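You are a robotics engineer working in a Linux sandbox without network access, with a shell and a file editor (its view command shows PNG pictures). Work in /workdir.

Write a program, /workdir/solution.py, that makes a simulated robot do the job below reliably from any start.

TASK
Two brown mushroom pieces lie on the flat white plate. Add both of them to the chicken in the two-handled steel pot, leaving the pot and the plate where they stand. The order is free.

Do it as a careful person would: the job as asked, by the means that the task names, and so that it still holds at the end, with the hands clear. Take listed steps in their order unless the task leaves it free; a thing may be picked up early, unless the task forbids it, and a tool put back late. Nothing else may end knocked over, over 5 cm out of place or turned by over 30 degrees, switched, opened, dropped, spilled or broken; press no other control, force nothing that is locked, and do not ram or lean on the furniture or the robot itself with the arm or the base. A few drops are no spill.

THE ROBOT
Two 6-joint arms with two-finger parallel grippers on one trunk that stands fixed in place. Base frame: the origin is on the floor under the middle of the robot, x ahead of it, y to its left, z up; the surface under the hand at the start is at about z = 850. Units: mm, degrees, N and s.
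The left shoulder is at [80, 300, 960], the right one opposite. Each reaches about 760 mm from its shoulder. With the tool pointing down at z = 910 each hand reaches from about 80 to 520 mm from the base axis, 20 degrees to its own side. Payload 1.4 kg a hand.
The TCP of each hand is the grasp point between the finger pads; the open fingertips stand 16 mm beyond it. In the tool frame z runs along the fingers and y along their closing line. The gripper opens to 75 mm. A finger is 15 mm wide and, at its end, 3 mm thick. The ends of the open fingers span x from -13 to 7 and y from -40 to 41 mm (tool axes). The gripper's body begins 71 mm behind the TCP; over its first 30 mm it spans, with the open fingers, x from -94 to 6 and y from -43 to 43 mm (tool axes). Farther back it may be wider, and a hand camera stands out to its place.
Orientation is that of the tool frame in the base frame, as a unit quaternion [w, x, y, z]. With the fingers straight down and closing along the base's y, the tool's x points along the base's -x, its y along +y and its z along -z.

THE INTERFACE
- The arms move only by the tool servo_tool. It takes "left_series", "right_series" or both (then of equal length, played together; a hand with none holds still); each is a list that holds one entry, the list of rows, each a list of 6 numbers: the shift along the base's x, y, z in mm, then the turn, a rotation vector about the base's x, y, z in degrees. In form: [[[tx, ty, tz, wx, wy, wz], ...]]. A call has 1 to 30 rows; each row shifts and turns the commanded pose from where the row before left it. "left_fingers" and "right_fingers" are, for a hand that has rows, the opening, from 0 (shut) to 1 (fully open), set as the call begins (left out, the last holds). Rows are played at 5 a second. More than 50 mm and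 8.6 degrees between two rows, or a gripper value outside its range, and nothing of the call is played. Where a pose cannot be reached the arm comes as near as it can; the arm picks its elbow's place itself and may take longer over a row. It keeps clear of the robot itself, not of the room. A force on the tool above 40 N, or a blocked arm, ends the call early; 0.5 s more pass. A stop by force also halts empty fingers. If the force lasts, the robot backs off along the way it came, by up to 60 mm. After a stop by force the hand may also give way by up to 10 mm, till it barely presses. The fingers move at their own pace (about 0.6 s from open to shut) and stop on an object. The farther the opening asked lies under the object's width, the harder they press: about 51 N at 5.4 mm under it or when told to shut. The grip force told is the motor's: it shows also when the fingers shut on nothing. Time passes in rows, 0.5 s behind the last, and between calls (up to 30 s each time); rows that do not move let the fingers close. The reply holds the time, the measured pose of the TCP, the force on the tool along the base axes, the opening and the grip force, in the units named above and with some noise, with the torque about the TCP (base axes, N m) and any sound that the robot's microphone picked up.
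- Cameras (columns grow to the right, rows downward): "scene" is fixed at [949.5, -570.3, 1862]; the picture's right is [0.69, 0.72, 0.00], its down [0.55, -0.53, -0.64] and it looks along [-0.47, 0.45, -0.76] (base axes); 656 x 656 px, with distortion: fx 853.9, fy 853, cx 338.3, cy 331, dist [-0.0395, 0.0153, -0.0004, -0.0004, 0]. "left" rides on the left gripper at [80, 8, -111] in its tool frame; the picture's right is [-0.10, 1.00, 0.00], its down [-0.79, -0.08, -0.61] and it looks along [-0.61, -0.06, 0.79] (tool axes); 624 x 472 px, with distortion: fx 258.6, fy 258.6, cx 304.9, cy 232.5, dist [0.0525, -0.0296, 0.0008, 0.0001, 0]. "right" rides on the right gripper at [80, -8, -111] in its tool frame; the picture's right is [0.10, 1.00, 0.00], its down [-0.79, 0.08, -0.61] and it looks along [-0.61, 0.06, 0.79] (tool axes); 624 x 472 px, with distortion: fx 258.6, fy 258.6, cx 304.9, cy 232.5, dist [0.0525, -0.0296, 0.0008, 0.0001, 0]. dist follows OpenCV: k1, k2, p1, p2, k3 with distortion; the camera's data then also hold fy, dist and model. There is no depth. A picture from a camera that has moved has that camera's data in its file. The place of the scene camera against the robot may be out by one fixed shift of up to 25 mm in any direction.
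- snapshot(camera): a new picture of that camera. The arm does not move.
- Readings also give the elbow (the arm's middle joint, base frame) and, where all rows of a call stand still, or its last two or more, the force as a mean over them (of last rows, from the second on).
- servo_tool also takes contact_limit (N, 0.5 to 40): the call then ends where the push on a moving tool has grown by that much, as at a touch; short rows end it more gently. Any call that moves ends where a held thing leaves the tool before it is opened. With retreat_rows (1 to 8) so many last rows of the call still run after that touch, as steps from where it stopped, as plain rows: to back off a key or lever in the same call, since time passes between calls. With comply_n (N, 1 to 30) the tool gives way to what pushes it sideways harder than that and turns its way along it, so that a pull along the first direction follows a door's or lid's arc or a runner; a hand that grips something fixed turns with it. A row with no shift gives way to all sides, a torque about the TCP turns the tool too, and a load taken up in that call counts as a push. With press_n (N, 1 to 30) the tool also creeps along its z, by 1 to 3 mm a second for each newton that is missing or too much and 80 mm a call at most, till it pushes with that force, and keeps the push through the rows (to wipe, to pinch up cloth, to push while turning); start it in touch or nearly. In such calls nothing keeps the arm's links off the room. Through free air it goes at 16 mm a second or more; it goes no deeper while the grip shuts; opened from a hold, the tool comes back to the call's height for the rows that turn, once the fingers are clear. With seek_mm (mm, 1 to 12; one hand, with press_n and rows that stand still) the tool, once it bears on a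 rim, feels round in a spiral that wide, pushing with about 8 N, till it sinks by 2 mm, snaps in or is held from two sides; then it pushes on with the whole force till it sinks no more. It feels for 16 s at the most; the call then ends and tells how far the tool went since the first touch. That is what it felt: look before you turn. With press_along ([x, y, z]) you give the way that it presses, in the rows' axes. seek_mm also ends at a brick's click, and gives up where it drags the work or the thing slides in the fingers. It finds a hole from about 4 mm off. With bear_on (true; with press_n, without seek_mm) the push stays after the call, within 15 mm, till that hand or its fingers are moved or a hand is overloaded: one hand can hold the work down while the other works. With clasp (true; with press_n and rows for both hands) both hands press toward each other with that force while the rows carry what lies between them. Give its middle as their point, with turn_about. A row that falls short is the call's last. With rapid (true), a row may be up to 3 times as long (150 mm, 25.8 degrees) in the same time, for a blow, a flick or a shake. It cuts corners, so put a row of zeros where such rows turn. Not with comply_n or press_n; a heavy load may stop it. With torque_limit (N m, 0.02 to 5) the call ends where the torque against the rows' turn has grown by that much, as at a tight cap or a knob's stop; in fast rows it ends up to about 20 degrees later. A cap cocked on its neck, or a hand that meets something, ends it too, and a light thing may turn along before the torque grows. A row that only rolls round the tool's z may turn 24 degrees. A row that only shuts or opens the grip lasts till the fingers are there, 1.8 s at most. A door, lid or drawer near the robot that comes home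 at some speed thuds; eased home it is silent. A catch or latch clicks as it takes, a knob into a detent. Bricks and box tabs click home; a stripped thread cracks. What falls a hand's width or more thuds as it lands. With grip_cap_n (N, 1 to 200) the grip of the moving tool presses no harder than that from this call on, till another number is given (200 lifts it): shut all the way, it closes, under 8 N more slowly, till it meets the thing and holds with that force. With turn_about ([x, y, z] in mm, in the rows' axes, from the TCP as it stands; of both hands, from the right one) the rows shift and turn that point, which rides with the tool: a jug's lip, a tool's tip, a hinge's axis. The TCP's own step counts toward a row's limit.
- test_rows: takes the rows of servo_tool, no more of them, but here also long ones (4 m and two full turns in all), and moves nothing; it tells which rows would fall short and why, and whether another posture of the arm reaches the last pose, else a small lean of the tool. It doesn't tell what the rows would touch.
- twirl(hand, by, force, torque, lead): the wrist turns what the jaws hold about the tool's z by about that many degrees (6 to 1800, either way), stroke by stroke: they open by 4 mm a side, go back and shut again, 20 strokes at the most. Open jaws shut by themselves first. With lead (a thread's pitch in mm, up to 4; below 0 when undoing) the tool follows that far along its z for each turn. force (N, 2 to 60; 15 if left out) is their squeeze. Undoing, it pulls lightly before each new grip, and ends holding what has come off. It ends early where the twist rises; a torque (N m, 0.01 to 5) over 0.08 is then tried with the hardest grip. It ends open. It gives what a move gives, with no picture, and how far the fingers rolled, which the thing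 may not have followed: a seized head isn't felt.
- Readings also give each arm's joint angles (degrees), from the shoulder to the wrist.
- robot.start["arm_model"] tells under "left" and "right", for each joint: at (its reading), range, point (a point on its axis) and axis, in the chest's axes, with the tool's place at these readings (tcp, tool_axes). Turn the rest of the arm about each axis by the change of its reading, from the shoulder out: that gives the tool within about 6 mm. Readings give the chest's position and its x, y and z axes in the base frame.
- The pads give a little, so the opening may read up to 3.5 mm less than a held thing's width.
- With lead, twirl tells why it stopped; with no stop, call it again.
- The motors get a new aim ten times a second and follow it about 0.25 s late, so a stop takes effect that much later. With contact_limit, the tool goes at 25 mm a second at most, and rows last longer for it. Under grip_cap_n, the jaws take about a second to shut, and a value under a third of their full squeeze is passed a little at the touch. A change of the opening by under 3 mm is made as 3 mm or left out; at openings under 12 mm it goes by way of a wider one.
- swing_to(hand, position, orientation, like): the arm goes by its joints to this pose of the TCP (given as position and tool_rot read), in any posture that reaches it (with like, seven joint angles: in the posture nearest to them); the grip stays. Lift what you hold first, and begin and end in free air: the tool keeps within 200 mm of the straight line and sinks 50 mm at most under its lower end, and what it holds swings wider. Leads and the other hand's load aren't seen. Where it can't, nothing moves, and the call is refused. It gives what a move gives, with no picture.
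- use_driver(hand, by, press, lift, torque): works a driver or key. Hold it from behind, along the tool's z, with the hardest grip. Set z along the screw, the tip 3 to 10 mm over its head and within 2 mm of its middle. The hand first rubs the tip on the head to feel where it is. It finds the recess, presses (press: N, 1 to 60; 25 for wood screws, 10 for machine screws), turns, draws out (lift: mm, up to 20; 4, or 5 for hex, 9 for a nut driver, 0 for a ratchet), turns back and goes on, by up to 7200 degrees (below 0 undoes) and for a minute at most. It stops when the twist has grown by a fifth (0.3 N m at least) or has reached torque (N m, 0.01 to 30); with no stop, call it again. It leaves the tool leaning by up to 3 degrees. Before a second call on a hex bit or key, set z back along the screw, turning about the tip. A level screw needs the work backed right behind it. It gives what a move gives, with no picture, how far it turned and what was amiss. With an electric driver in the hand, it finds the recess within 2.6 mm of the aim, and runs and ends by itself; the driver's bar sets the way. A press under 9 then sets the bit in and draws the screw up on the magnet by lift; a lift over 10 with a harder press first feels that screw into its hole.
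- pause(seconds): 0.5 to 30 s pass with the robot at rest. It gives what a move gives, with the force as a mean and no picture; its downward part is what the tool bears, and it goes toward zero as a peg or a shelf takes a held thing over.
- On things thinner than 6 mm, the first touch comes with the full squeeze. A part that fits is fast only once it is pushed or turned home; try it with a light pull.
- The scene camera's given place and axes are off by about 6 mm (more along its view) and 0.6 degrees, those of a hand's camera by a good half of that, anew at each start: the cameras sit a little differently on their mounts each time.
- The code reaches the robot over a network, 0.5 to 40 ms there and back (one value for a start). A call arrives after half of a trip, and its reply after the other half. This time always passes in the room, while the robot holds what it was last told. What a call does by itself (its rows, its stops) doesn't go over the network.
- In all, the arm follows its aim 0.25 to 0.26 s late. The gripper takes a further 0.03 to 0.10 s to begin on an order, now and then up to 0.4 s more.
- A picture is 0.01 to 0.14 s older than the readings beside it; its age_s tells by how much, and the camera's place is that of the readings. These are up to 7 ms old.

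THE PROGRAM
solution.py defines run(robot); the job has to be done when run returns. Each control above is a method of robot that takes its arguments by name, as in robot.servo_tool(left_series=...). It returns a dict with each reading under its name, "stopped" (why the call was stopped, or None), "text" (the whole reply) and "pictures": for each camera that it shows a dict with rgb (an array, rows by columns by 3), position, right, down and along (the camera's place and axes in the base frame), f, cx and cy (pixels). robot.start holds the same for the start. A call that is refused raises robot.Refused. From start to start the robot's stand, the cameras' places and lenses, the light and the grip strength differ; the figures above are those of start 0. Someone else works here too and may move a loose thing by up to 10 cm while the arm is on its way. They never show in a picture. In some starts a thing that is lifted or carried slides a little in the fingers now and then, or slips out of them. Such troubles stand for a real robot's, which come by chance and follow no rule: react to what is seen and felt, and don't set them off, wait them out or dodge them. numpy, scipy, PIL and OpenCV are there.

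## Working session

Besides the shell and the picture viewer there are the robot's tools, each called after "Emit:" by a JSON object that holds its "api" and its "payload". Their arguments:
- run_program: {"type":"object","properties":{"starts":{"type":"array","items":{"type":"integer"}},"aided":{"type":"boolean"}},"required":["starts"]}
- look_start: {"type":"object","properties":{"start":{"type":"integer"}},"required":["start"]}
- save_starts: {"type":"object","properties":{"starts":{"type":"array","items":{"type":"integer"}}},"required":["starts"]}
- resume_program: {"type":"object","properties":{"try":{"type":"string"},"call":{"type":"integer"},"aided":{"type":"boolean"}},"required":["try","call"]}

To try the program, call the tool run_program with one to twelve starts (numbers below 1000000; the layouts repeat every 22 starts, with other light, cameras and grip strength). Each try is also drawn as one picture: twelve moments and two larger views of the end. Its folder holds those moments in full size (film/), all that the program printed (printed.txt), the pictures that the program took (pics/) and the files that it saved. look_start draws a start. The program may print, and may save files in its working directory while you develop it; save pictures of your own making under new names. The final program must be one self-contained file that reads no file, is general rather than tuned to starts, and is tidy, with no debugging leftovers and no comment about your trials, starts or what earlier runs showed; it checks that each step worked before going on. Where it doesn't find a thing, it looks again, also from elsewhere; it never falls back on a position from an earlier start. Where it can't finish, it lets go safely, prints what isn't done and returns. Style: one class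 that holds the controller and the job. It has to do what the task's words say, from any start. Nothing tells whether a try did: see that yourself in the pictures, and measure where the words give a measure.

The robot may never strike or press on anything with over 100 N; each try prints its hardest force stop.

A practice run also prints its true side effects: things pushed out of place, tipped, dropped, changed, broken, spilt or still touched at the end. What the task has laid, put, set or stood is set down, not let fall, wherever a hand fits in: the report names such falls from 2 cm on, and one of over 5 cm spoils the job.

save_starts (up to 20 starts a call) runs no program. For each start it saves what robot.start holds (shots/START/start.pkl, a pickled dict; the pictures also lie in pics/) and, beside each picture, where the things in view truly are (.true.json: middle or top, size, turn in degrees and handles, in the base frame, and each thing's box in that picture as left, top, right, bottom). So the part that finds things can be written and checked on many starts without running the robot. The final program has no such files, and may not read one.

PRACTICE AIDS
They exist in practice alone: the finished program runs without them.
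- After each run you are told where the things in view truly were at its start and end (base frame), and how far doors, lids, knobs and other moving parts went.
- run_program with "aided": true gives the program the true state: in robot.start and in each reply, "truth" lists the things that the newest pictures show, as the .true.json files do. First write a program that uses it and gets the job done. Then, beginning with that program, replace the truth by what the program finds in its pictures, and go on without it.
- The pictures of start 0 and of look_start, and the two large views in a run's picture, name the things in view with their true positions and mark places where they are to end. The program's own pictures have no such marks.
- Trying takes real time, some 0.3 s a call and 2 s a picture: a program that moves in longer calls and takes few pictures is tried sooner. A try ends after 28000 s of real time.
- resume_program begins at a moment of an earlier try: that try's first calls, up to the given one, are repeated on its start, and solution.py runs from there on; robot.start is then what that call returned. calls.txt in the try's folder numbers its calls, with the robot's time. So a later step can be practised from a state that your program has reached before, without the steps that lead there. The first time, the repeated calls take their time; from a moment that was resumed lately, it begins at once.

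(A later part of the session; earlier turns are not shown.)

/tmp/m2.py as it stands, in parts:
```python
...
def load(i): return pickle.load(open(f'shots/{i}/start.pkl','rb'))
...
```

View /tmp/sc0.png

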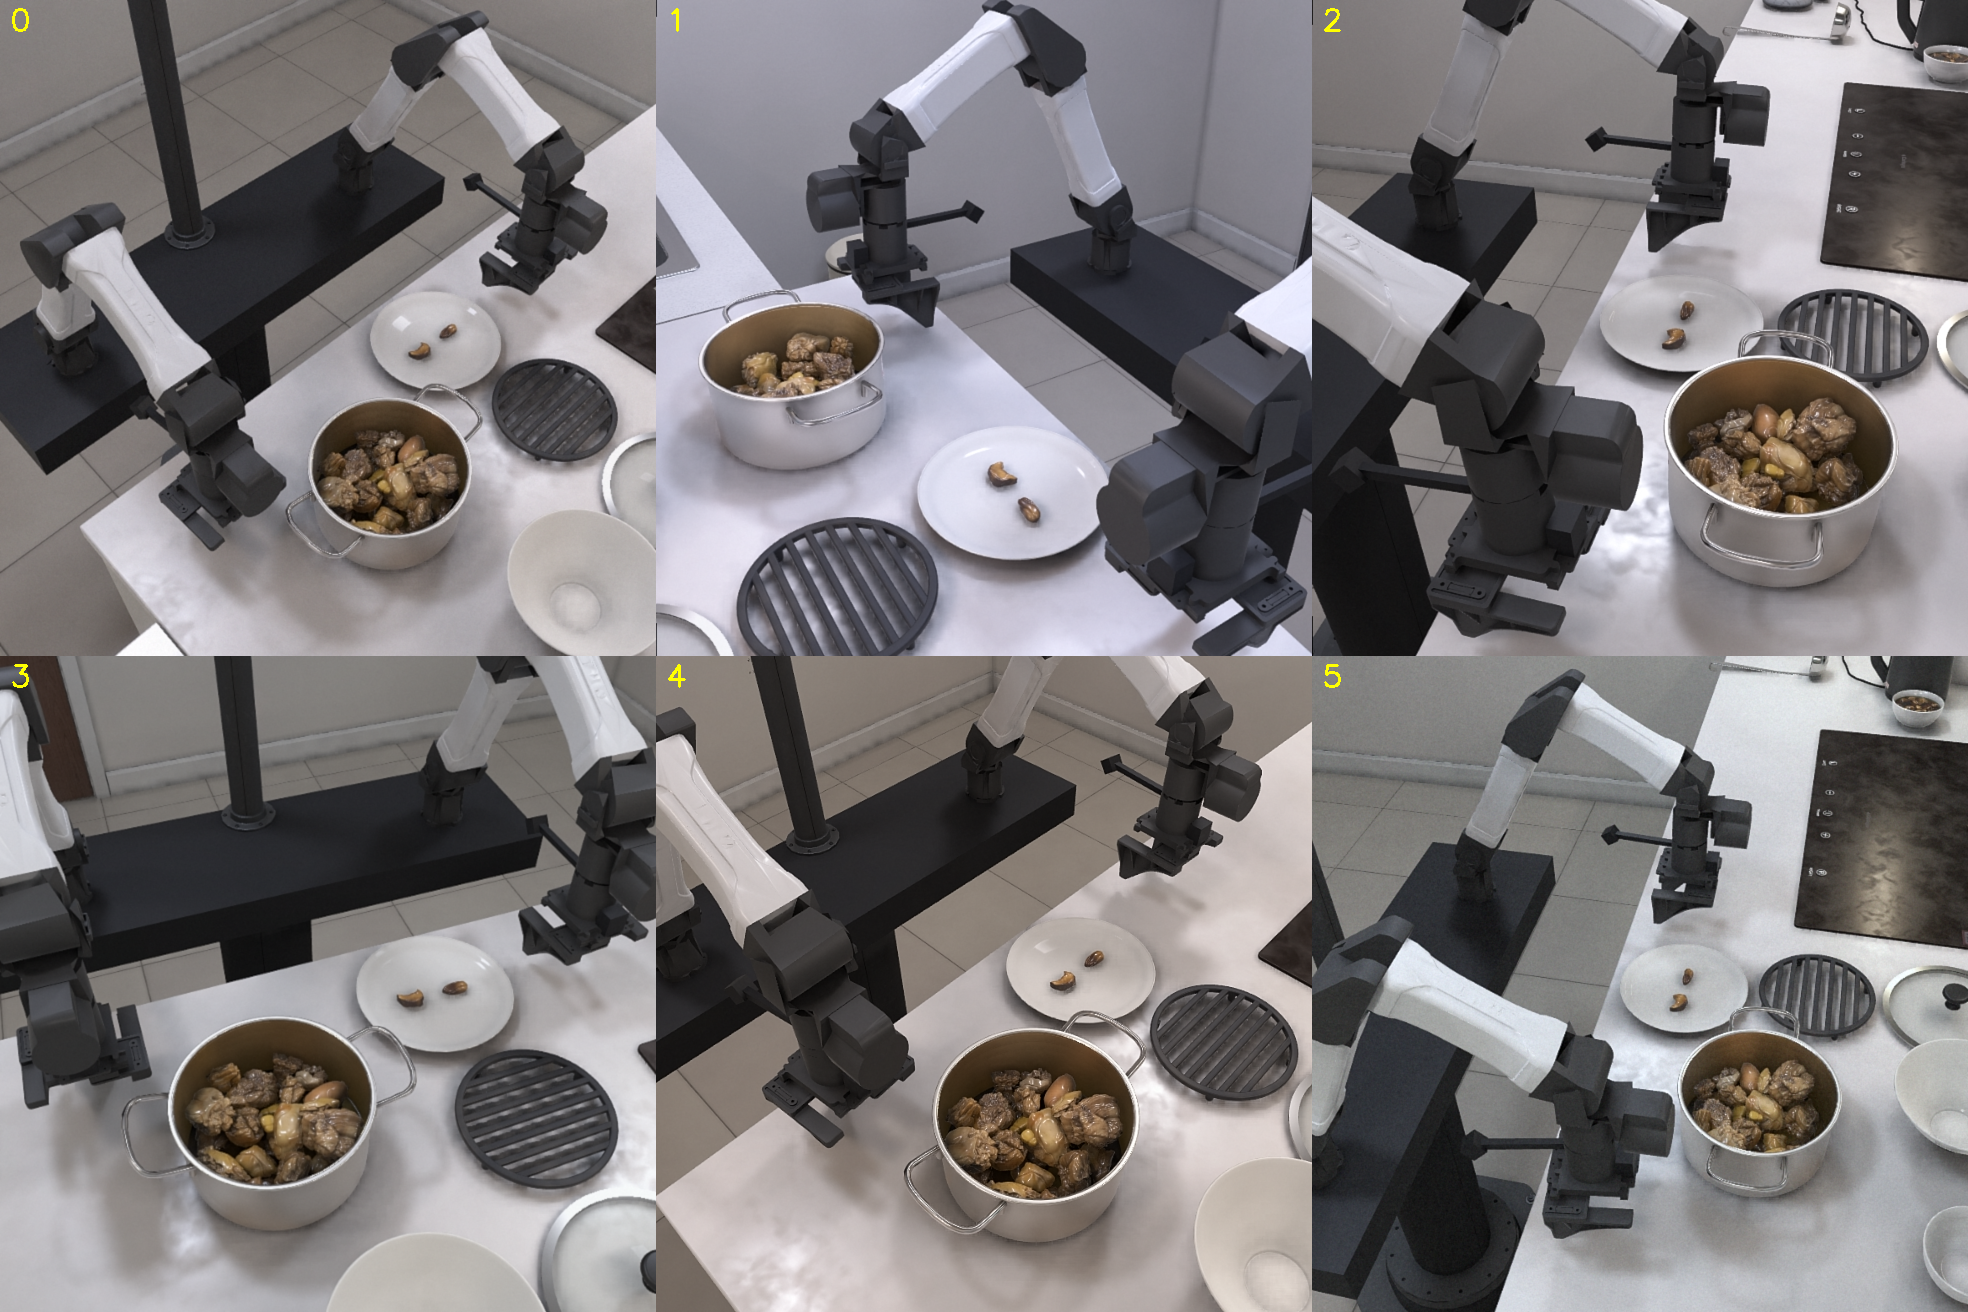

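View /tmp/sc6.png

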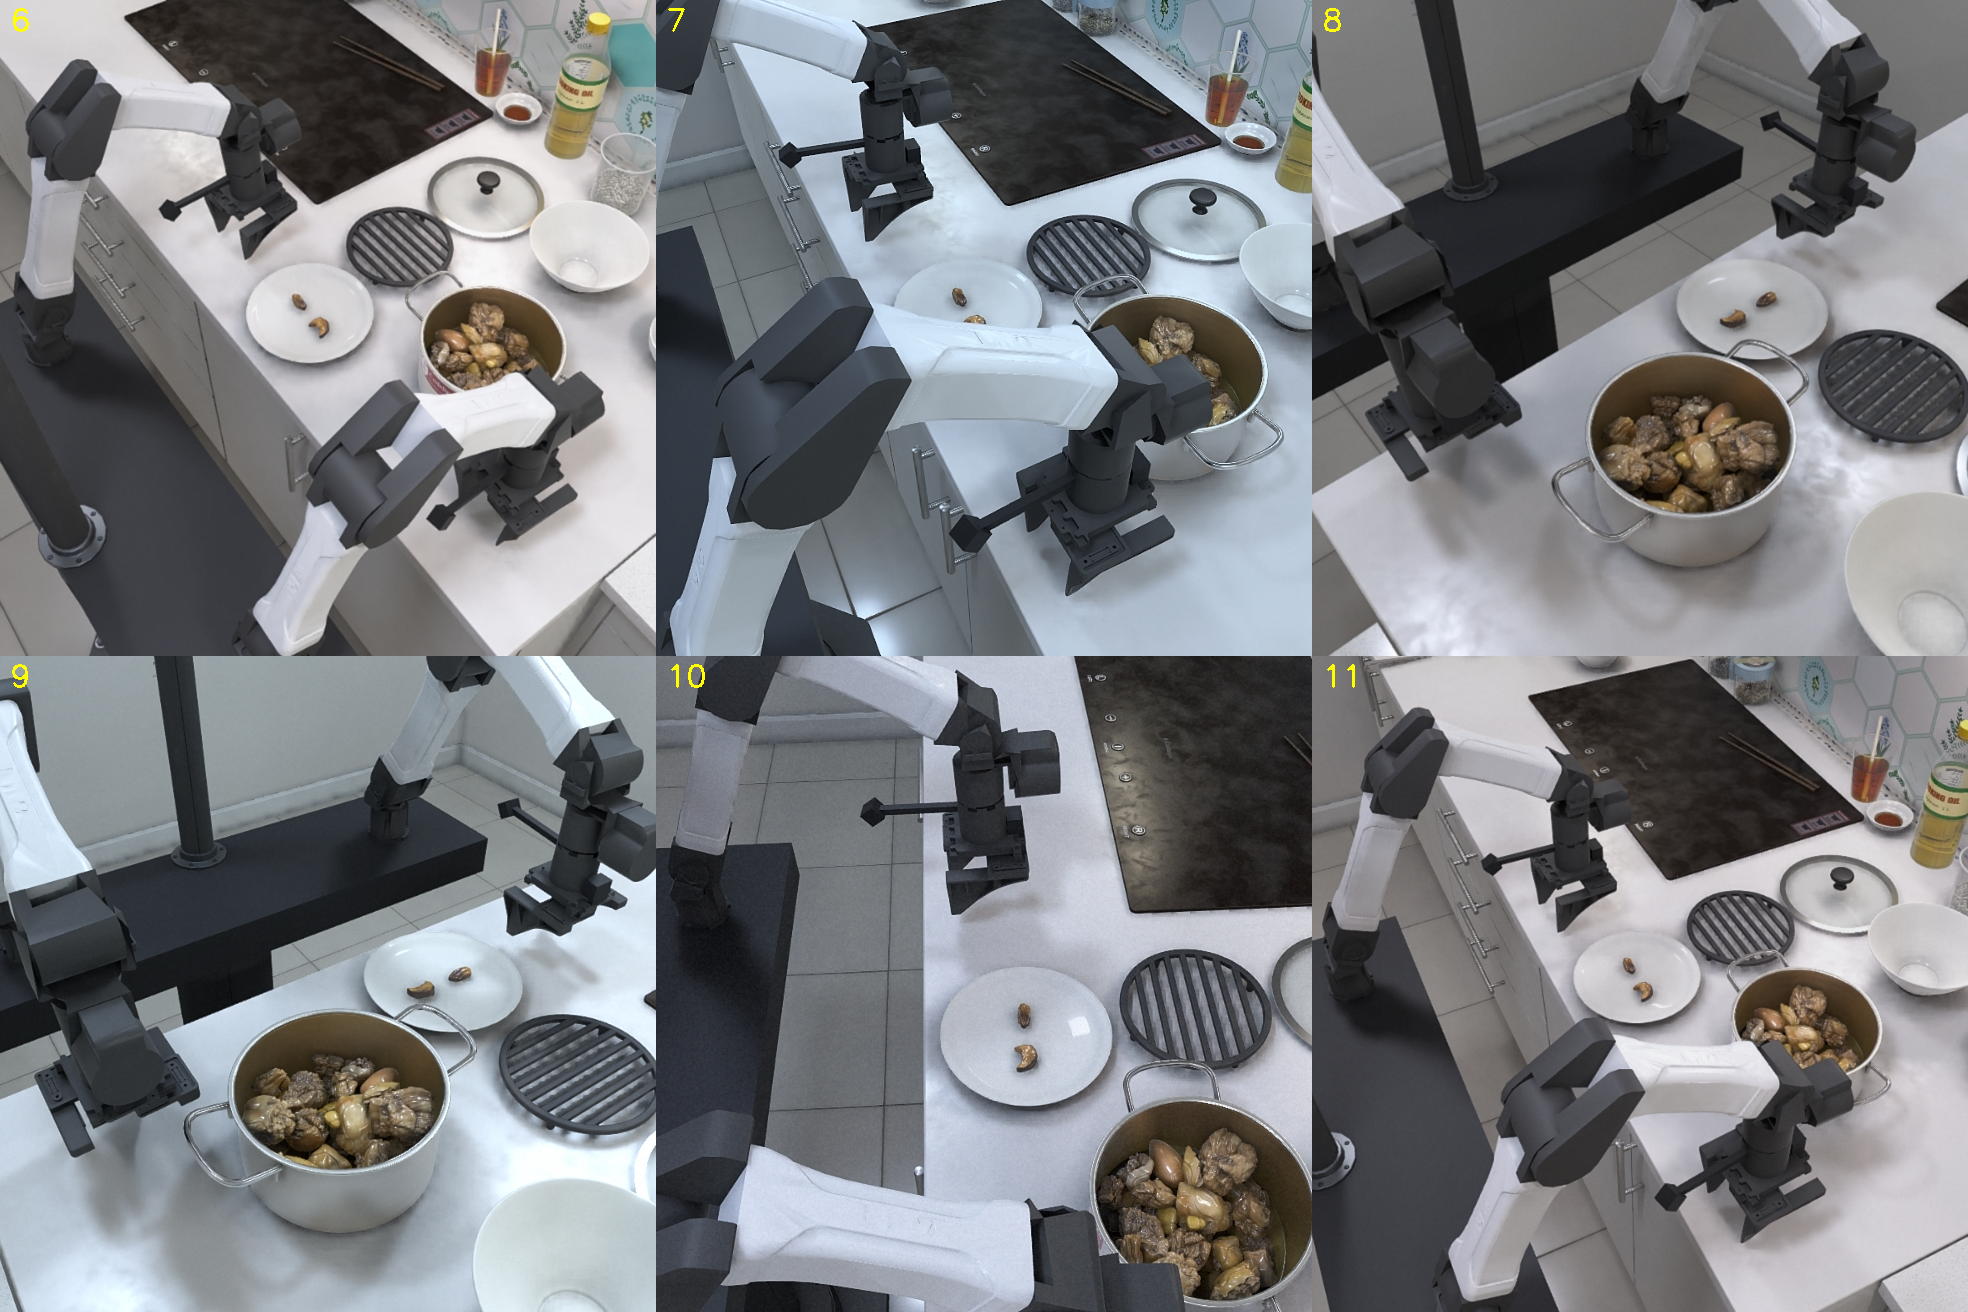

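View /tmp/sc12.png

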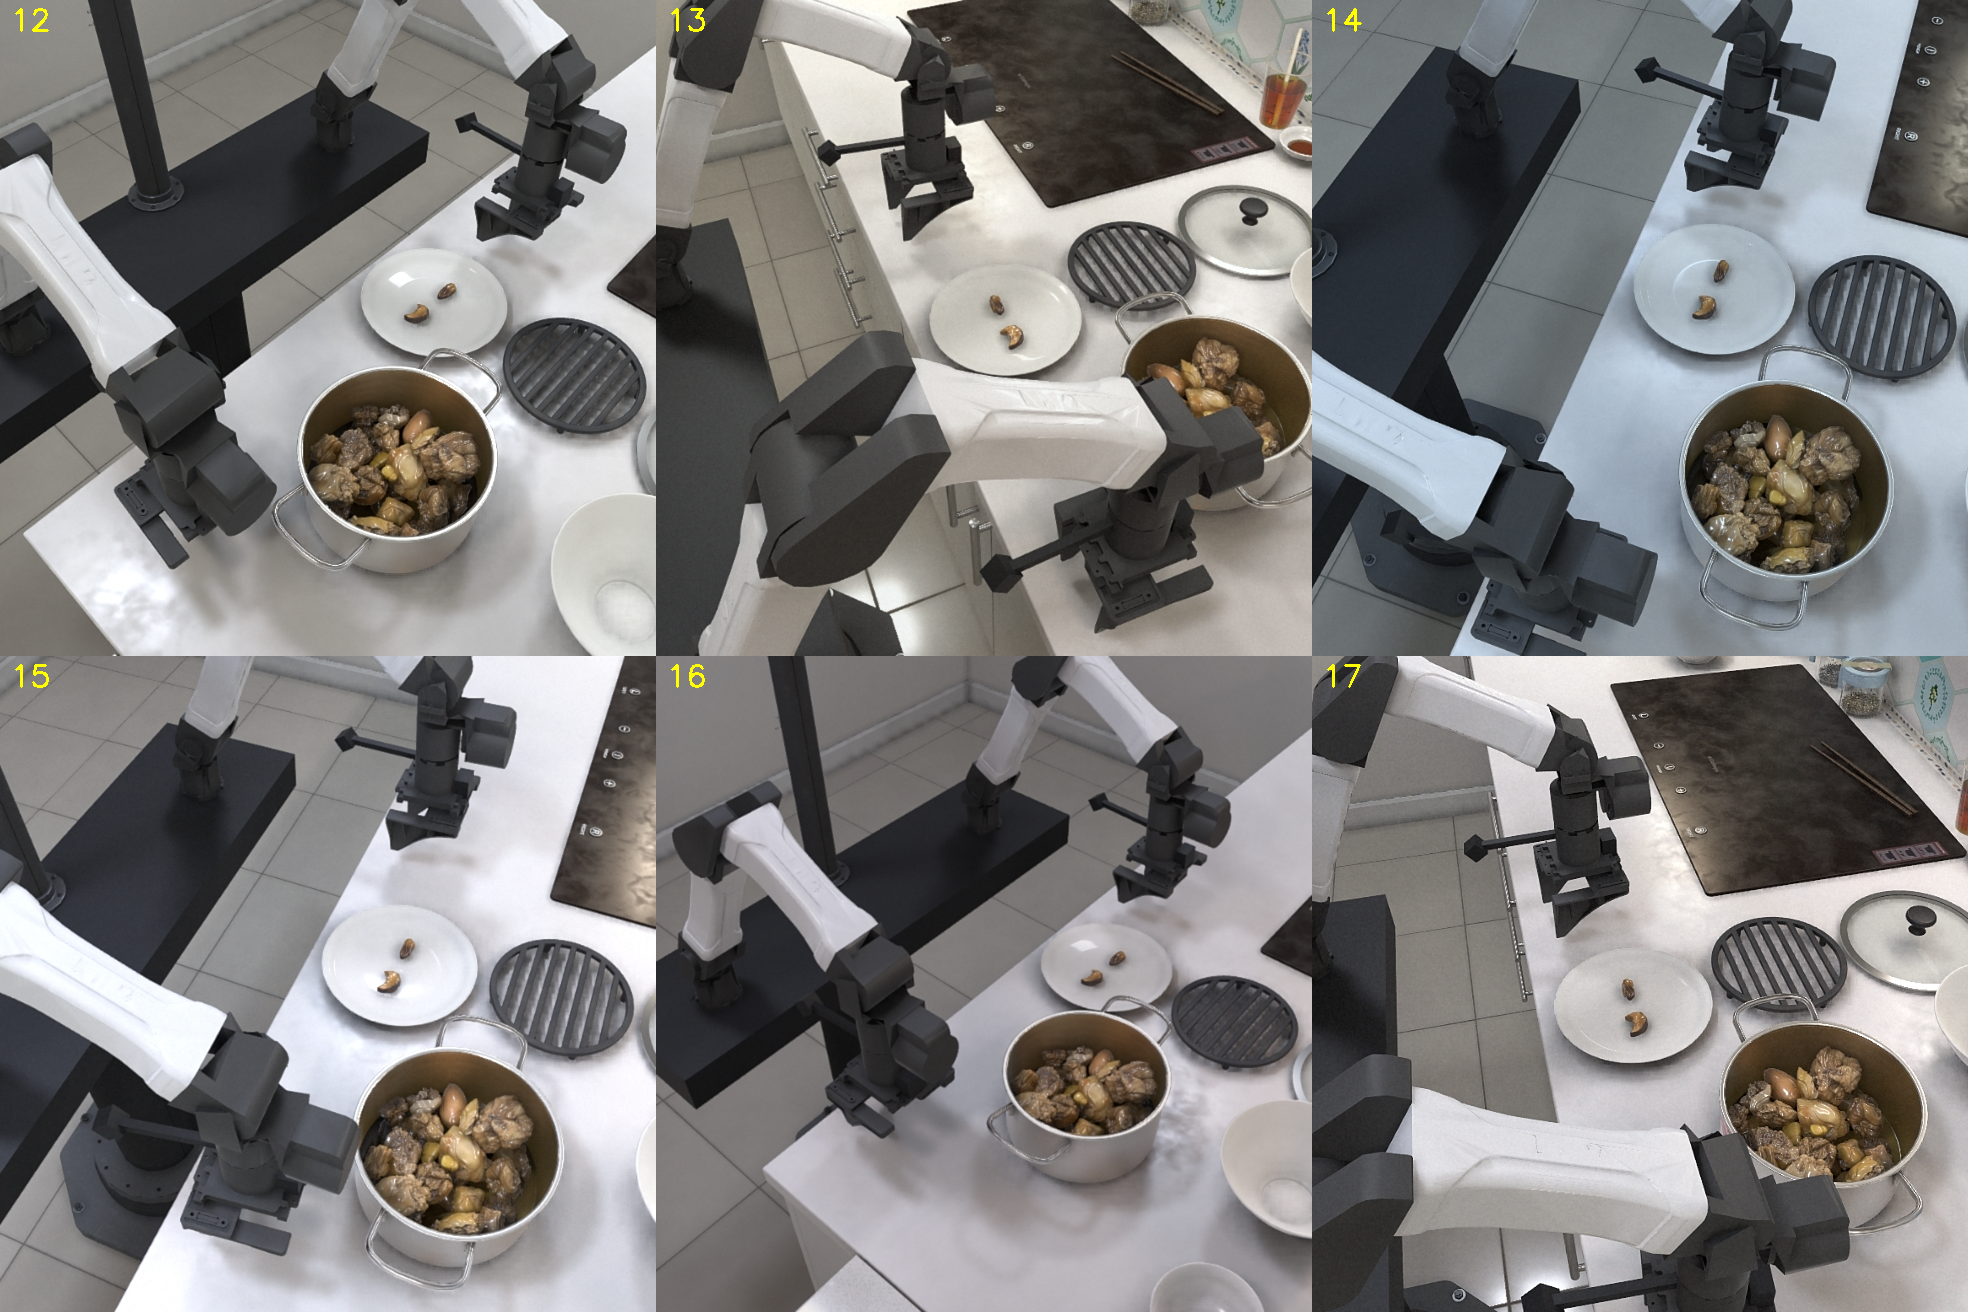

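View /tmp/sc18.png

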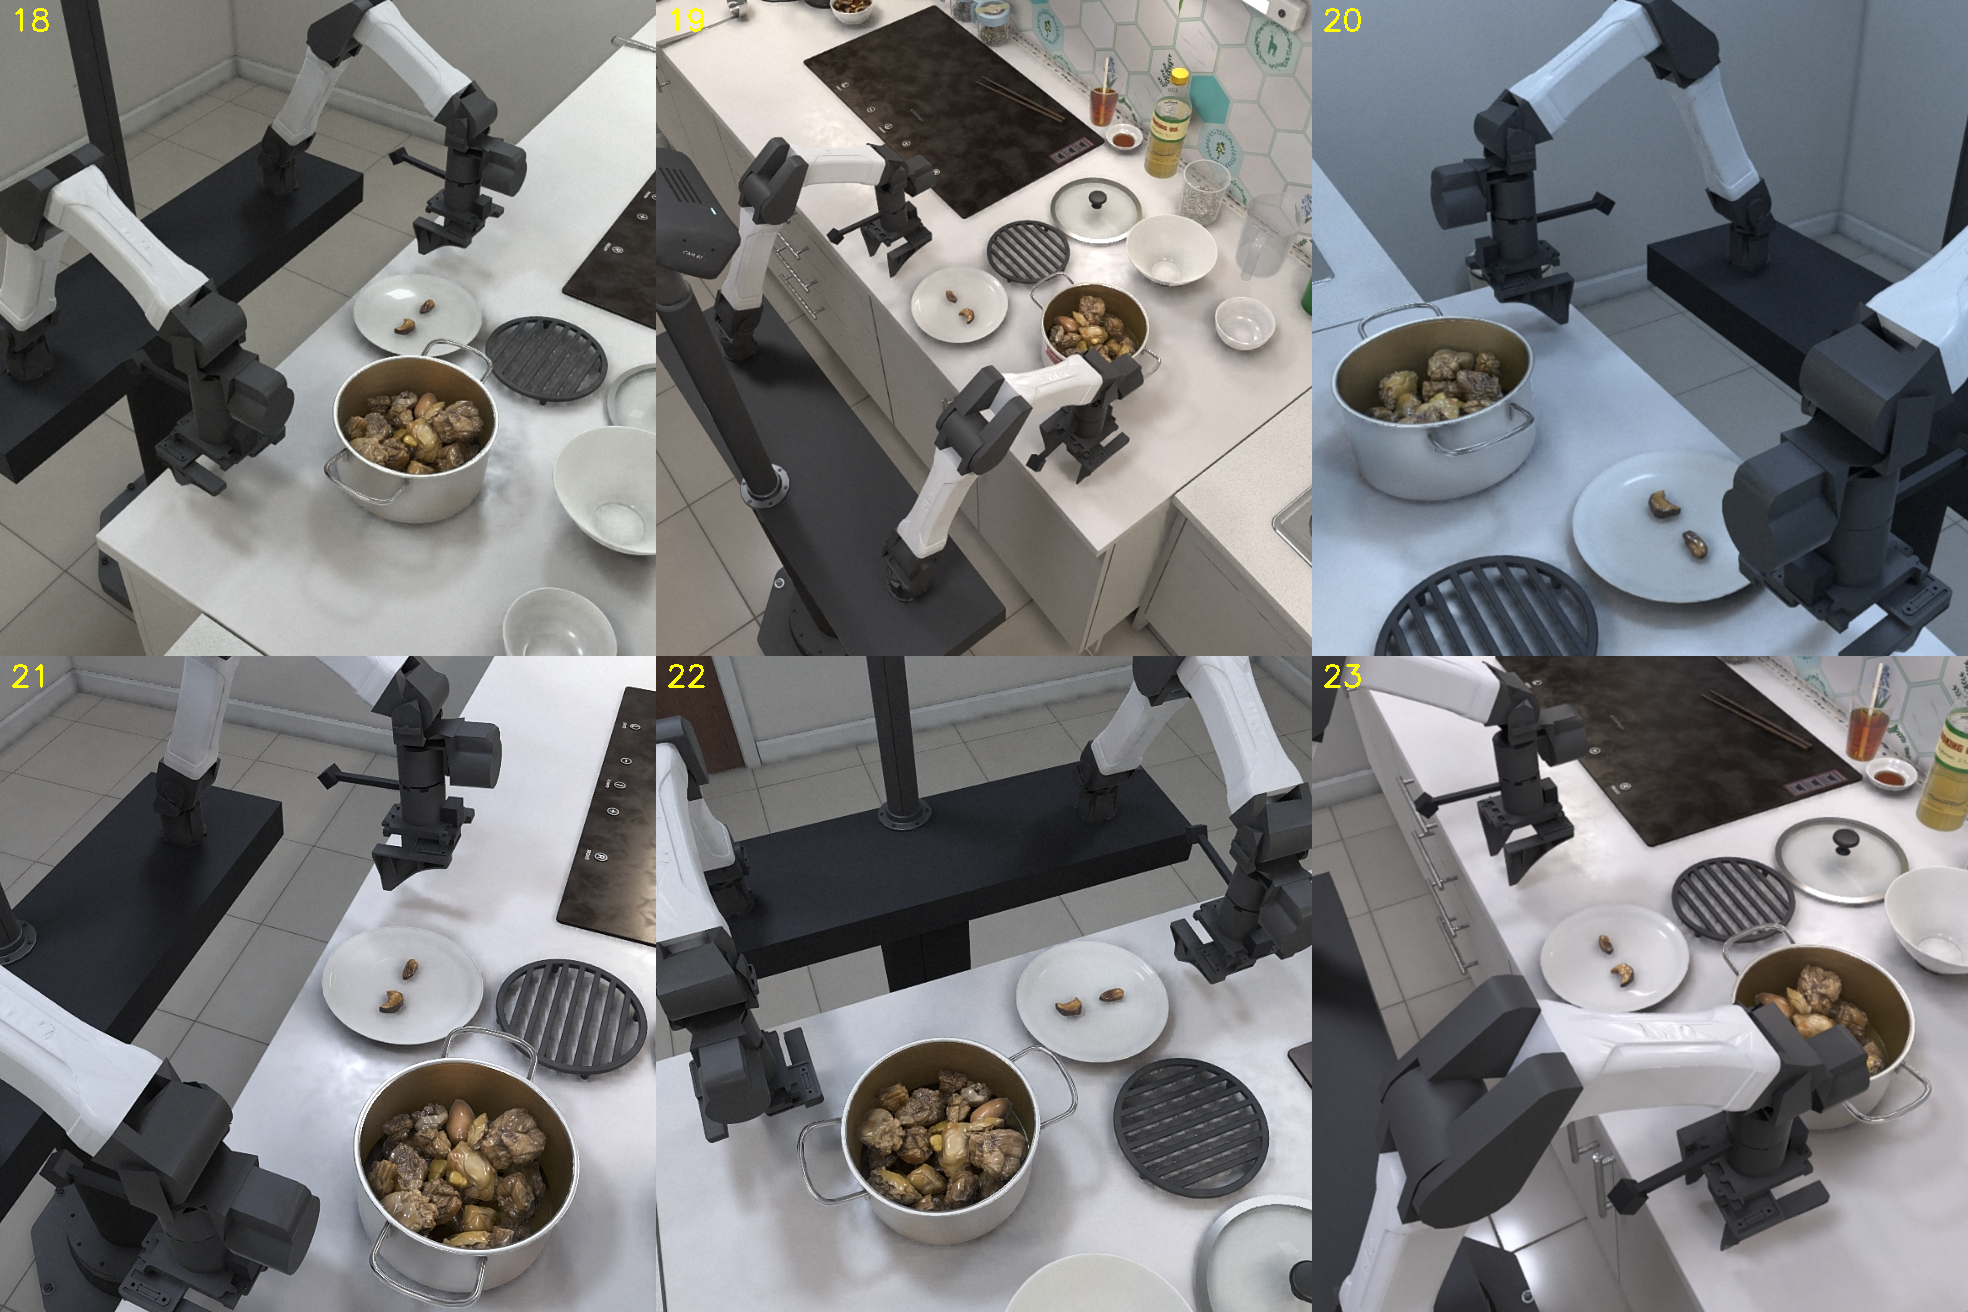

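```bash
mkdir -p /workdir/dev; cd /workdir; cat > dev/kin.py <<'E'
import numpy as np, pickle
from scipy.spatial.transform import Rotation as Ro
from scipy.optimize import least_squares
class Arm:
    def __init__(s,start,hand):
        m=start['arm_model'][hand]; k=[0,1,3,4,5,6]
        s.k=k
        s.at=np.array(m['at'])[k]; s.rng=np.array(m['range'])[k]; s.pt=np.array(m['point'])[k]+start['chest position']; s.ax=np.array(m['axis'])[k]
        s.ax/=np.linalg.norm(s.ax,axis=1)[:,None]
        s.tcp=np.array(m['tcp'])+start['chest position']; s.R=Ro.from_matrix(np.array(m['tool_axes']).T).as_matrix()
    def fk(s,q,full=False):
        R=np.eye(3); t=np.zeros(3); P=[];A=[]
        for i in range(6):
            P.append(R@s.pt[i]+t); A.append(R@s.ax[i])
            r=Ro.from_rotvec(s.ax[i]*np.radians(q[i]-s.at[i])).as_matrix()
            t=t+R@(s.pt[i]-r@s.pt[i]); R=R@r
        if full: return R@s.tcp+t,R@s.R,np.array(P),np.array(A)
        return R@s.tcp+t,R@s.R
    def ik(s,p,R,q0=None):
        q=(s.at if q0 is None else q0).copy()
        for it in range(60):
            a,b,P,A=s.fk(q,True)
            e=np.r_[p-a,200*Ro.from_matrix(R@b.T).as_rotvec()]
            if np.linalg.norm(e)<0.05: break
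            J=np.vstack([np.cross(A,a-P).T,200*A.T])
            dq=np.degrees(np.linalg.solve(J.T@J+100*np.eye(6),J.T@e))
            dq*=min(1,20/np.abs(dq).max())
            q=np.clip(q+dq,s.rng[:,0],s.rng[:,1])
        return q,np.linalg.norm(e)
DOWN=np.diag([-1.,1,-1])
def orient(yaw,tilt,side=0):
    return Ro.from_euler('z',yaw,degrees=True).as_matrix()@Ro.from_euler('x',side,degrees=True).as_matrix()@Ro.from_euler('y',-tilt,degrees=True).as_matrix()@DOWN
E
cat > /tmp/k.py <<'E'
import sys; sys.path.insert(0,'/workdir/dev')
from kin import *
np.set_printoptions(precision=0,suppress=True,linewidth=200)
s=pickle.load(open('/workdir/shots/0/start.pkl','rb'))
a=Arm(s,'right')
for p in [(471,149,870),(468,90,870),(468,40,870),(421,149,870),(471,199,870),(471,249,870),(530,200,870),(610,-130,930),(610,-130,990),(680,-60,930)]:
    print(p)
    for yaw in range(-90,181,15):
        o=[]
        for tilt in range(-60,61,5):
            q,e=a.ik(np.array(p,float),orient(yaw,tilt))
            if e<1: o.append((tilt,q))
        if o:
            b=min(o,key=lambda x:abs(x[0])); print('   yaw',yaw,'tilts',o[0][0],o[-1][0],b[1])
E
time python3 /tmp/k.py
```

```text
(471, 149, 870)
   yaw -75 tilts -50 -40 [ 35.  74.  28.  62.  53. 115.]
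   yaw 0 tilts 45 60 [ 54.  69.  29.  52. 125.  44.]
   yaw 15 tilts 40 60 [ 52.  63.  39.  44. 113.  30.]
   yaw 30 tilts 35 60 [ 49.  66.  32.  48. 101.  16.]
   yaw 45 tilts 35 60 [48. 63. 38. 44. 92.  2.]
   yaw 60 tilts 35 60 [ 46.  64.  35.  46.  82. -11.]
   yaw 75 tilts 35 60 [ 45.  75.  14.  60.  73. -26.]
   yaw 90 tilts 40 60 [ 42.  75.  14.  61.  62. -40.]
   yaw 105 tilts 55 60 [ 38.  71.  28.  52.  41. -54.]
(468, 90, 870)
   yaw -75 tilts -60 -20 [ 34.  68.  30.  75.  71. 110.]
   yaw -15 tilts 35 60 [ 49.  69.  23.  70. 121.  59.]
   yaw 0 tilts 30 60 [ 47.  63.  36.  60. 111.  43.]
   yaw 15 tilts 25 60 [ 45.  66.  28.  64. 102.  28.]
   yaw 30 tilts 25 60 [44. 62. 36. 57. 96. 13.]
   yaw 45 tilts 25 60 [44. 61. 38. 56. 89. -1.]
   yaw 60 tilts 25 60 [ 43.  63.  35.  58.  83. -16.]
   yaw 75 tilts 25 60 [ 42.  68.  25.  66.  77. -30.]
   yaw 90 tilts 30 60 [ 40.  65.  32.  63.  68. -46.]
   yaw 105 tilts 40 60 [ 37.  66.  32.  65.  53. -62.]
   yaw 165 tilts -60 -15 [  52.   71.   22.   81.  104. -114.]
(468, 40, 870)
   yaw -75 tilts -60 -5 [ 34.  64.  33.  81.  85. 109.]
   yaw -30 tilts 25 60 [ 43.  68.  23.  81. 114.  71.]
   yaw -15 tilts 20 60 [ 41.  65.  30.  74. 107.  55.]
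   yaw 0 tilts 20 60 [ 41.  60.  39.  65. 103.  39.]
   yaw 15 tilts 15 60 [40. 73. 14. 80. 96. 24.]
   yaw 30 tilts 15 60 [40. 69. 21. 75. 93.  9.]
   yaw 45 tilts 15 60 [40. 69. 22. 75. 89. -5.]
   yaw 60 tilts 15 60 [ 40.  71.  17.  78.  85. -20.]
   yaw 75 tilts 20 60 [ 39.  59.  41.  63.  78. -35.]
   yaw 90 tilts 20 60 [ 38.  63.  33.  71.  74. -50.]
   yaw 105 tilts 25 60 [ 37.  64.  32.  75.  67. -66.]
   yaw 150 tilts -60 -5 [  46.   68.   25.   86.   95. -104.]
   yaw 165 tilts -45 -15 [  48.   52.   59.   62.  103. -118.]
(421, 149, 870)
   yaw -60 tilts -60 -45 [36. 82. 14. 78. 45. 99.]
   yaw -15 tilts 50 60 [ 61.  76.  14.  73. 138.  68.]
   yaw 0 tilts 35 60 [ 56.  68.  25.  65. 118.  51.]
   yaw 15 tilts 30 60 [ 54.  65.  31.  60. 108.  35.]
   yaw 30 tilts 30 60 [ 53.  60.  43.  50. 101.  20.]
   yaw 45 tilts 25 60 [52. 72. 17. 66. 93.  6.]
   yaw 60 tilts 25 60 [51. 74. 14. 68. 86. -8.]
   yaw 75 tilts 30 60 [ 49.  60.  41.  51.  77. -23.]
   yaw 90 tilts 30 60 [ 48.  68.  26.  63.  71. -38.]
   yaw 105 tilts 35 60 [ 46.  74.  14.  72.  61. -53.]
   yaw 120 tilts 60 60 [ 39.  74.  22.  68.  31. -72.]
   yaw 165 tilts -60 -35 [  64.   78.   17.   77.  124. -103.]
(471, 199, 870)
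   yaw 0 tilts 60 60 [ 60.  77.  20.  42. 139.  41.]
   yaw 15 tilts 50 60 [ 56.  70.  31.  38. 120.  29.]
   yaw 30 tilts 45 60 [ 54.  68.  33.  37. 106.  17.]
   yaw 45 tilts 45 60 [51. 63. 42. 30. 94.  5.]
   yaw 60 tilts 45 60 [49. 64. 41. 31. 82. -8.]
   yaw 75 tilts 45 60 [ 47.  71.  27.  41.  71. -21.]
   yaw 90 tilts 50 60 [ 44.  78.  14.  48.  57. -33.]
(471, 249, 870)
   yaw 30 tilts 55 60 [ 57.  76.  22.  30. 112.  17.]
   yaw 45 tilts 55 60 [55. 68. 40. 18. 98.  6.]
   yaw 60 tilts 55 60 [52. 67. 40. 18. 83. -5.]
   yaw 75 tilts 55 60 [ 49.  74.  26.  28.  69. -16.]
(530, 200, 870)
   yaw 15 tilts 60 60 [ 53.  74.  29.  23. 122.  21.]
   yaw 30 tilts 55 60 [ 50.  71.  33.  23. 106.  12.]
   yaw 45 tilts 55 60 [47. 67. 41. 17. 92.  1.]
   yaw 60 tilts 55 60 [44. 69. 36. 20. 77. -9.]
   yaw 75 tilts 60 60 [ 41.  71.  36.  18.  61. -19.]
(610, -130, 930)
   yaw -45 tilts 55 60 [ 28.  64.  27.  66. 141.  62.]
   yaw -30 tilts 40 60 [ 23.  61.  27.  64. 121.  45.]
   yaw -15 tilts 35 60 [ 21.  58.  33.  59. 110.  30.]
   yaw 0 tilts 35 60 [ 19.  52.  45.  50. 101.  16.]
   yaw 15 tilts 30 60 [17. 62. 24. 64. 91.  2.]
   yaw 30 tilts 30 60 [ 16.  67.  14.  70.  83. -12.]
   yaw 45 tilts 35 60 [ 14.  56.  38.  56.  73. -26.]
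   yaw 60 tilts 40 60 [ 12.  57.  37.  57.  61. -41.]
   yaw 75 tilts 50 60 [  8.  61.  31.  63.  45. -56.]
   yaw 135 tilts -45 -35 [  30.   73.   14.   83.  124. -108.]
(610, -130, 990)
   yaw -30 tilts 50 60 [ 25.  53.  34.  59. 129.  43.]
   yaw -15 tilts 40 60 [ 22.  61.  14.  71. 112.  30.]
   yaw 0 tilts 40 60 [ 20.  48.  39.  54. 102.  15.]
   yaw 15 tilts 40 60 [17. 46. 44. 50. 92.  2.]
   yaw 30 tilts 40 60 [ 15.  47.  42.  52.  81. -11.]
   yaw 45 tilts 40 60 [ 13.  54.  28.  62.  70. -25.]
   yaw 60 tilts 45 60 [ 11.  58.  22.  67.  58. -39.]
   yaw 75 tilts 60 60 [  6.  56.  32.  60.  36. -53.]
   yaw 135 tilts -50 -50 [  32.   75.    3.   87.  138. -109.]
(680, -60, 930)
   yaw -15 tilts 60 60 [ 28.  67.  29.  33. 127.  25.]
   yaw 0 tilts 55 60 [ 25.  62.  37.  29. 110.  15.]
   yaw 15 tilts 50 60 [22. 68. 22. 40. 96.  5.]
   yaw 30 tilts 50 60 [20. 70. 18. 42. 82. -7.]
   yaw 45 tilts 55 60 [ 17.  64.  33.  32.  67. -17.]
   yaw 60 tilts 60 60 [ 14.  74.  14.  42.  51. -28.]
real	0m40.506s
user	0m40.443s
sys	0m0.088s
```

```bash
cd /workdir; cat > solution.py <<'E'
import numpy as np, pickle
from scipy.spatial.transform import Rotation as Ro
DOWN=np.diag([-1.,1,-1])
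def orient(yaw,tilt):
    return Ro.from_euler('z',yaw,degrees=True).as_matrix()@Ro.from_euler('y',-tilt,degrees=True).as_matrix()@DOWN
def rot(q): return Ro.from_quat([q[1],q[2],q[3],q[0]]).as_matrix()
def run(robot):
    s=robot.start; log=[]
    cmd=[np.array(s['right_position']),rot(s['right_tool_rot'])]
    def go(p,R,**kw):
        p=np.array(p,float); d=p-cmd[0]; w=Ro.from_matrix(R@cmd[1].T).as_rotvec(degrees=True)
        n=int(max(2,np.ceil(np.linalg.norm(d)/25),np.ceil(np.linalg.norm(w)/6)))
        rows=[list(np.r_[d,w]/n)]*n+[[0]*6]*2
        r=robot.servo_tool(right_series=[rows],**kw)
        cmd[0]=p;cmd[1]=R
        e=Ro.from_matrix(rot(r['right_tool_rot'])@R.T).as_rotvec(degrees=True)
        print(r['time'],'to',p,'err',np.round(r['right_position']-p,1),np.round(e,1),'F',r['right_force'],r['stopped'],list(r.get('pictures',{})),r['right_joint angles'])
        return r
    def snap(tag,cam='right'):
        r=robot.snapshot(camera=cam); log.append((tag,cmd[0].copy(),cmd[1].copy(),r)); return r
    T=s['truth']; print(T if not isinstance(T,dict) else T.keys())
    if isinstance(T,dict): T=T.get('things',T)
    ms=sorted([np.array(t['centre']) for t in T if t['name'].startswith('mush')],key=lambda c:c[1])
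    pot=ms[0]+[142,-220,0]
    r=go(cmd[0]+[-30,0,130],DOWN); print(r['text'])
    r=snap('up'); print(r['text'])
    go([380,-120,1030],orient(30,10)); snap('a')
    go([380,0,1000],orient(60,10)); snap('b')
    for m,yaw,tilt in((ms[0],75,30),(ms[1],72,39)):
        R=orient(yaw,tilt); u=np.array([np.cos(np.radians(yaw)),np.sin(np.radians(yaw)),0])
        for back,h in((70,120),(40,90),(20,60),(10,40),(5,28),(20,60),(70,120)):
            go(m-u*back+[0,0,h],R,right_fingers=0.65); snap(f'm{back}_{h}')
            if h==28: snap('sc','scene')
    go([pot[0]-150,pot[1]+60,1060],orient(20,20)); snap('p0')
    for dx,dy,z,t in((-130,0,1060,20),(-130,-40,1060,20),(-100,-40,1040,25),(-100,0,1040,25),(-70,0,1010,32),(-30,0,990,37),(-30,0,965,37)):
        go([pot[0]+dx,pot[1]+dy,z],orient(20,t)); snap(f'p{dx}_{dy}_{z}')
    snap('sc','scene')
    go([pot[0]-40,pot[1],1000],orient(20,37))
    go([pot[0]-200,pot[1],1050],orient(20,20))
    pickle.dump((s,log),open('log.pkl','wb'))
E
```

```text
(no output)
```

Emit:
{"api": "run_program", "payload": {"starts": [2], "aided": true}}

```text
start 2: the program ran to its end; ended at 43 s after 55 calls; force stops 0; side effects: none; picture: runs/003_start2/film.png
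truly, at the start (base frame, mm): mushroom piece middle [471.0, 149.0, 863.0], turned -90.0 degrees; mushroom piece middle [468.0, 90.0, 862.0], turned -90.0 degrees; side plate middle [470.0, 120.0, 860.0], turned -90.0 degrees; chicken piece middle [538.0, -167.0, 908.0], turned -98.0 degrees; chicken piece middle [573.0, -193.0, 904.0], turned -151.0 degrees; chicken piece middle [561.0, -141.0, 897.0], turned -84.0 degrees; chicken piece middle [597.0, -161.0, 890.0], turned -140.0 degrees; chicken piece middle [535.0, -94.0, 892.0], turned -123.0 degrees; chicken piece middle [549.0, -104.0, 869.0], turned -114.0 degrees; ginger slice middle [588.0, -128.0, 889.0], turned -93.0 degrees; chicken piece middle [575.0, -104.0, 896.0], turned -60.0 degrees; chicken piece middle [592.0, -114.0, 869.0], turned -128.0 degrees; ginger slice middle [611.0, -138.0, 903.0], turned -1.0 degrees; steel pot middle [610.0, -130.0, 901.0], turned -90.0 degrees; chicken piece middle [624.0, -140.0, 869.0], turned 51.0 degrees; chicken piece middle [566.0, -76.0, 892.0], turned -133.0 degrees
truly, at the end (base frame, mm): mushroom piece middle [471.0, 149.0, 863.0], turned -90.0 degrees; mushroom piece middle [468.0, 90.0, 862.0], turned -90.0 degrees; chicken piece middle [535.0, -94.0, 892.0], turned -123.0 degrees; side plate middle [470.0, 120.0, 860.0], turned -90.0 degrees; chicken piece middle [538.0, -167.0, 908.0], turned -98.0 degrees; chicken piece middle [561.0, -141.0, 897.0], turned -84.0 degrees; chicken piece middle [566.0, -76.0, 892.0], turned -133.0 degrees; chicken piece middle [549.0, -104.0, 869.0], turned -114.0 degrees; chicken piece middle [575.0, -104.0, 896.0], turned -60.0 degrees; chicken piece middle [573.0, -193.0, 904.0], turned -151.0 degrees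; ginger slice middle [588.0, -128.0, 889.0], turned -93.0 degrees; chicken piece middle [595.0, -68.0, 896.0], turned -69.0 degrees; chicken piece middle [615.0, -83.0, 910.0], turned -97.0 degrees; ginger slice middle [611.0, -138.0, 903.0], turned -1.0 degrees; chicken piece middle [597.0, -161.0, 890.0], turned -140.0 degrees; chicken piece middle [586.0, -70.0, 869.0], turned -162.0 degrees
truly, parts that move: right ring key slides from 0 (shut) to 2 (open) mm: -0 at the start, -0 to -0 on the way, -0 at the end
.3, 64.4, 72.2, -34.2]
18.6 to [449.36881039  82.42604386 983.        ] err [ 1.2 -0.7 -1.9] [-0.4 -0.1 -0. ] F [-1.4, -0.5, -1.0] None [] [40.6, 41.3, 0.0, 53.0, 51.2, 71.1, -25.6]
19.9 to [458.63932023 110.95773935 953.        ] err [-3.2 -3.3  2.5] [-0.   0.2  0.3] F [-6.0, -5.1, -1.4] None [] [42.3, 47.4, 0.0, 48.6, 49.2, 71.5, -24.1]
21.2 to [464.81966011 129.97886967 923.        ] err [-1.7 -3.1  3.6] [0.1 0.3 0.4] F [-6.2, -5.6, -1.0] None [] [43.3, 53.2, 0.0, 44.8, 46.9, 72.0, -23.3]
22.6 to [467.90983006 139.48943484 903.        ] err [-0.7 -2.6  5.7] [ 0.2 -0.   0.2] F [-4.0, -5.1, 0.6] None [] [43.8, 56.2, 0.0, 43.3, 44.9, 72.4, -22.8]
23.9 to [469.45491503 144.24471742 891.        ] err [-0.6 -1.9  5.7] [ 0.2 -0.   0.2] F [-5.6, -5.4, -0.8] None [] [44.0, 58.0, 0.0, 42.6, 43.7, 72.5, -22.6]
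25.3 to [464.81966011 129.97886967 923.        ] err [ -1.7   2.1 -11.2] [-0.4  0.7  0. ] F [1.7, 1.3, -1.6] None [] [43.7, 55.3, 0.0, 44.0, 46.1, 72.4, -22.7]
27.0 to [449.36881039  82.42604386 983.        ] err [ 1.9  3.1 -5. ] [-0.1 -0.1 -0.4] F [4.8, 5.2, 2.3] None [] [40.8, 41.9, 0.0, 53.0, 50.4, 71.3, -25.0]
29.4 to [ 460.  -70. 1060.] err [-3.3 24.5 -9.3] [ 2.5 -2.6  8. ] F [-4.7, -4.2, -4.1] None [] [32.5, 45.6, 0.0, 23.3, 87.6, 90.7, 4.6]
30.9 to [ 480. -130. 1060.] err [ -1.5  22.9 -16. ] [ 1.8 -1.7  7.3] F [5.8, 3.0, 3.8] None [] [24.2, 39.6, 0.0, 35.9, 82.3, 87.9, -2.5]
32.2 to [ 480. -170. 1060.] err [ -1.2  23.4 -16.4] [ 1.8 -1.6  7.3] F [4.7, 1.9, 3.1] None [] [19.3, 33.8, 0.0, 45.7, 78.6, 86.1, -7.0]
33.6 to [ 510. -170. 1040.] err [ -3.   22.9 -15.2] [ 1.3 -1.8  7.6] F [2.1, 1.5, 1.7] None [] [18.0, 32.7, 0.0, 53.3, 67.2, 85.2, -8.4]
34.9 to [ 510. -130. 1040.] err [-3.1 22.9 -7.6] [ 2.1 -3.   8.3] F [-2.7, -2.3, -1.9] None [] [22.6, 36.2, 0.0, 46.2, 69.2, 86.7, -4.7]
36.3 to [ 540. -130. 1010.] err [ -2.6  24.8 -19.4] [ 0.6 -1.8  8. ] F [6.0, 2.4, 2.9] None [] [21.6, 34.4, 0.0, 60.9, 51.0, 86.6, -5.4]
37.6 to [ 580. -130.  990.] err [-3.7 23.9 -3.7] [ 0.3 -3.8  7.5] F [-4.1, -1.1, -0.4] None [] [19.9, 36.9, 0.0, 60.9, 41.9, 86.1, -6.5]
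39.0 to [ 580. -130.  965.] err [-3.4 23.8 -3.8] [ 0.1 -3.8  7.5] F [0.6, 0.5, 1.6] None [] [19.9, 36.6, 0.0, 67.1, 36.0, 86.1, -6.6]
40.3 to [ 570. -130. 1000.] err [ -2.8  22.1 -24.4] [-0.4 -1.9  7.6] F [0.1, -0.4, -3.5] None [] [20.1, 36.1, 0.0, 63.7, 41.8, 86.1, -6.6]
42.6 to [ 410. -130. 1050.] err [ -1.1  23.6 -14.3] [ 2.4 -2.1  8. ] F [-4.1, -2.0, -3.8] None [] [28.5, 18.1, 0.0, 71.1, 67.9, 88.9, 1.0]
```

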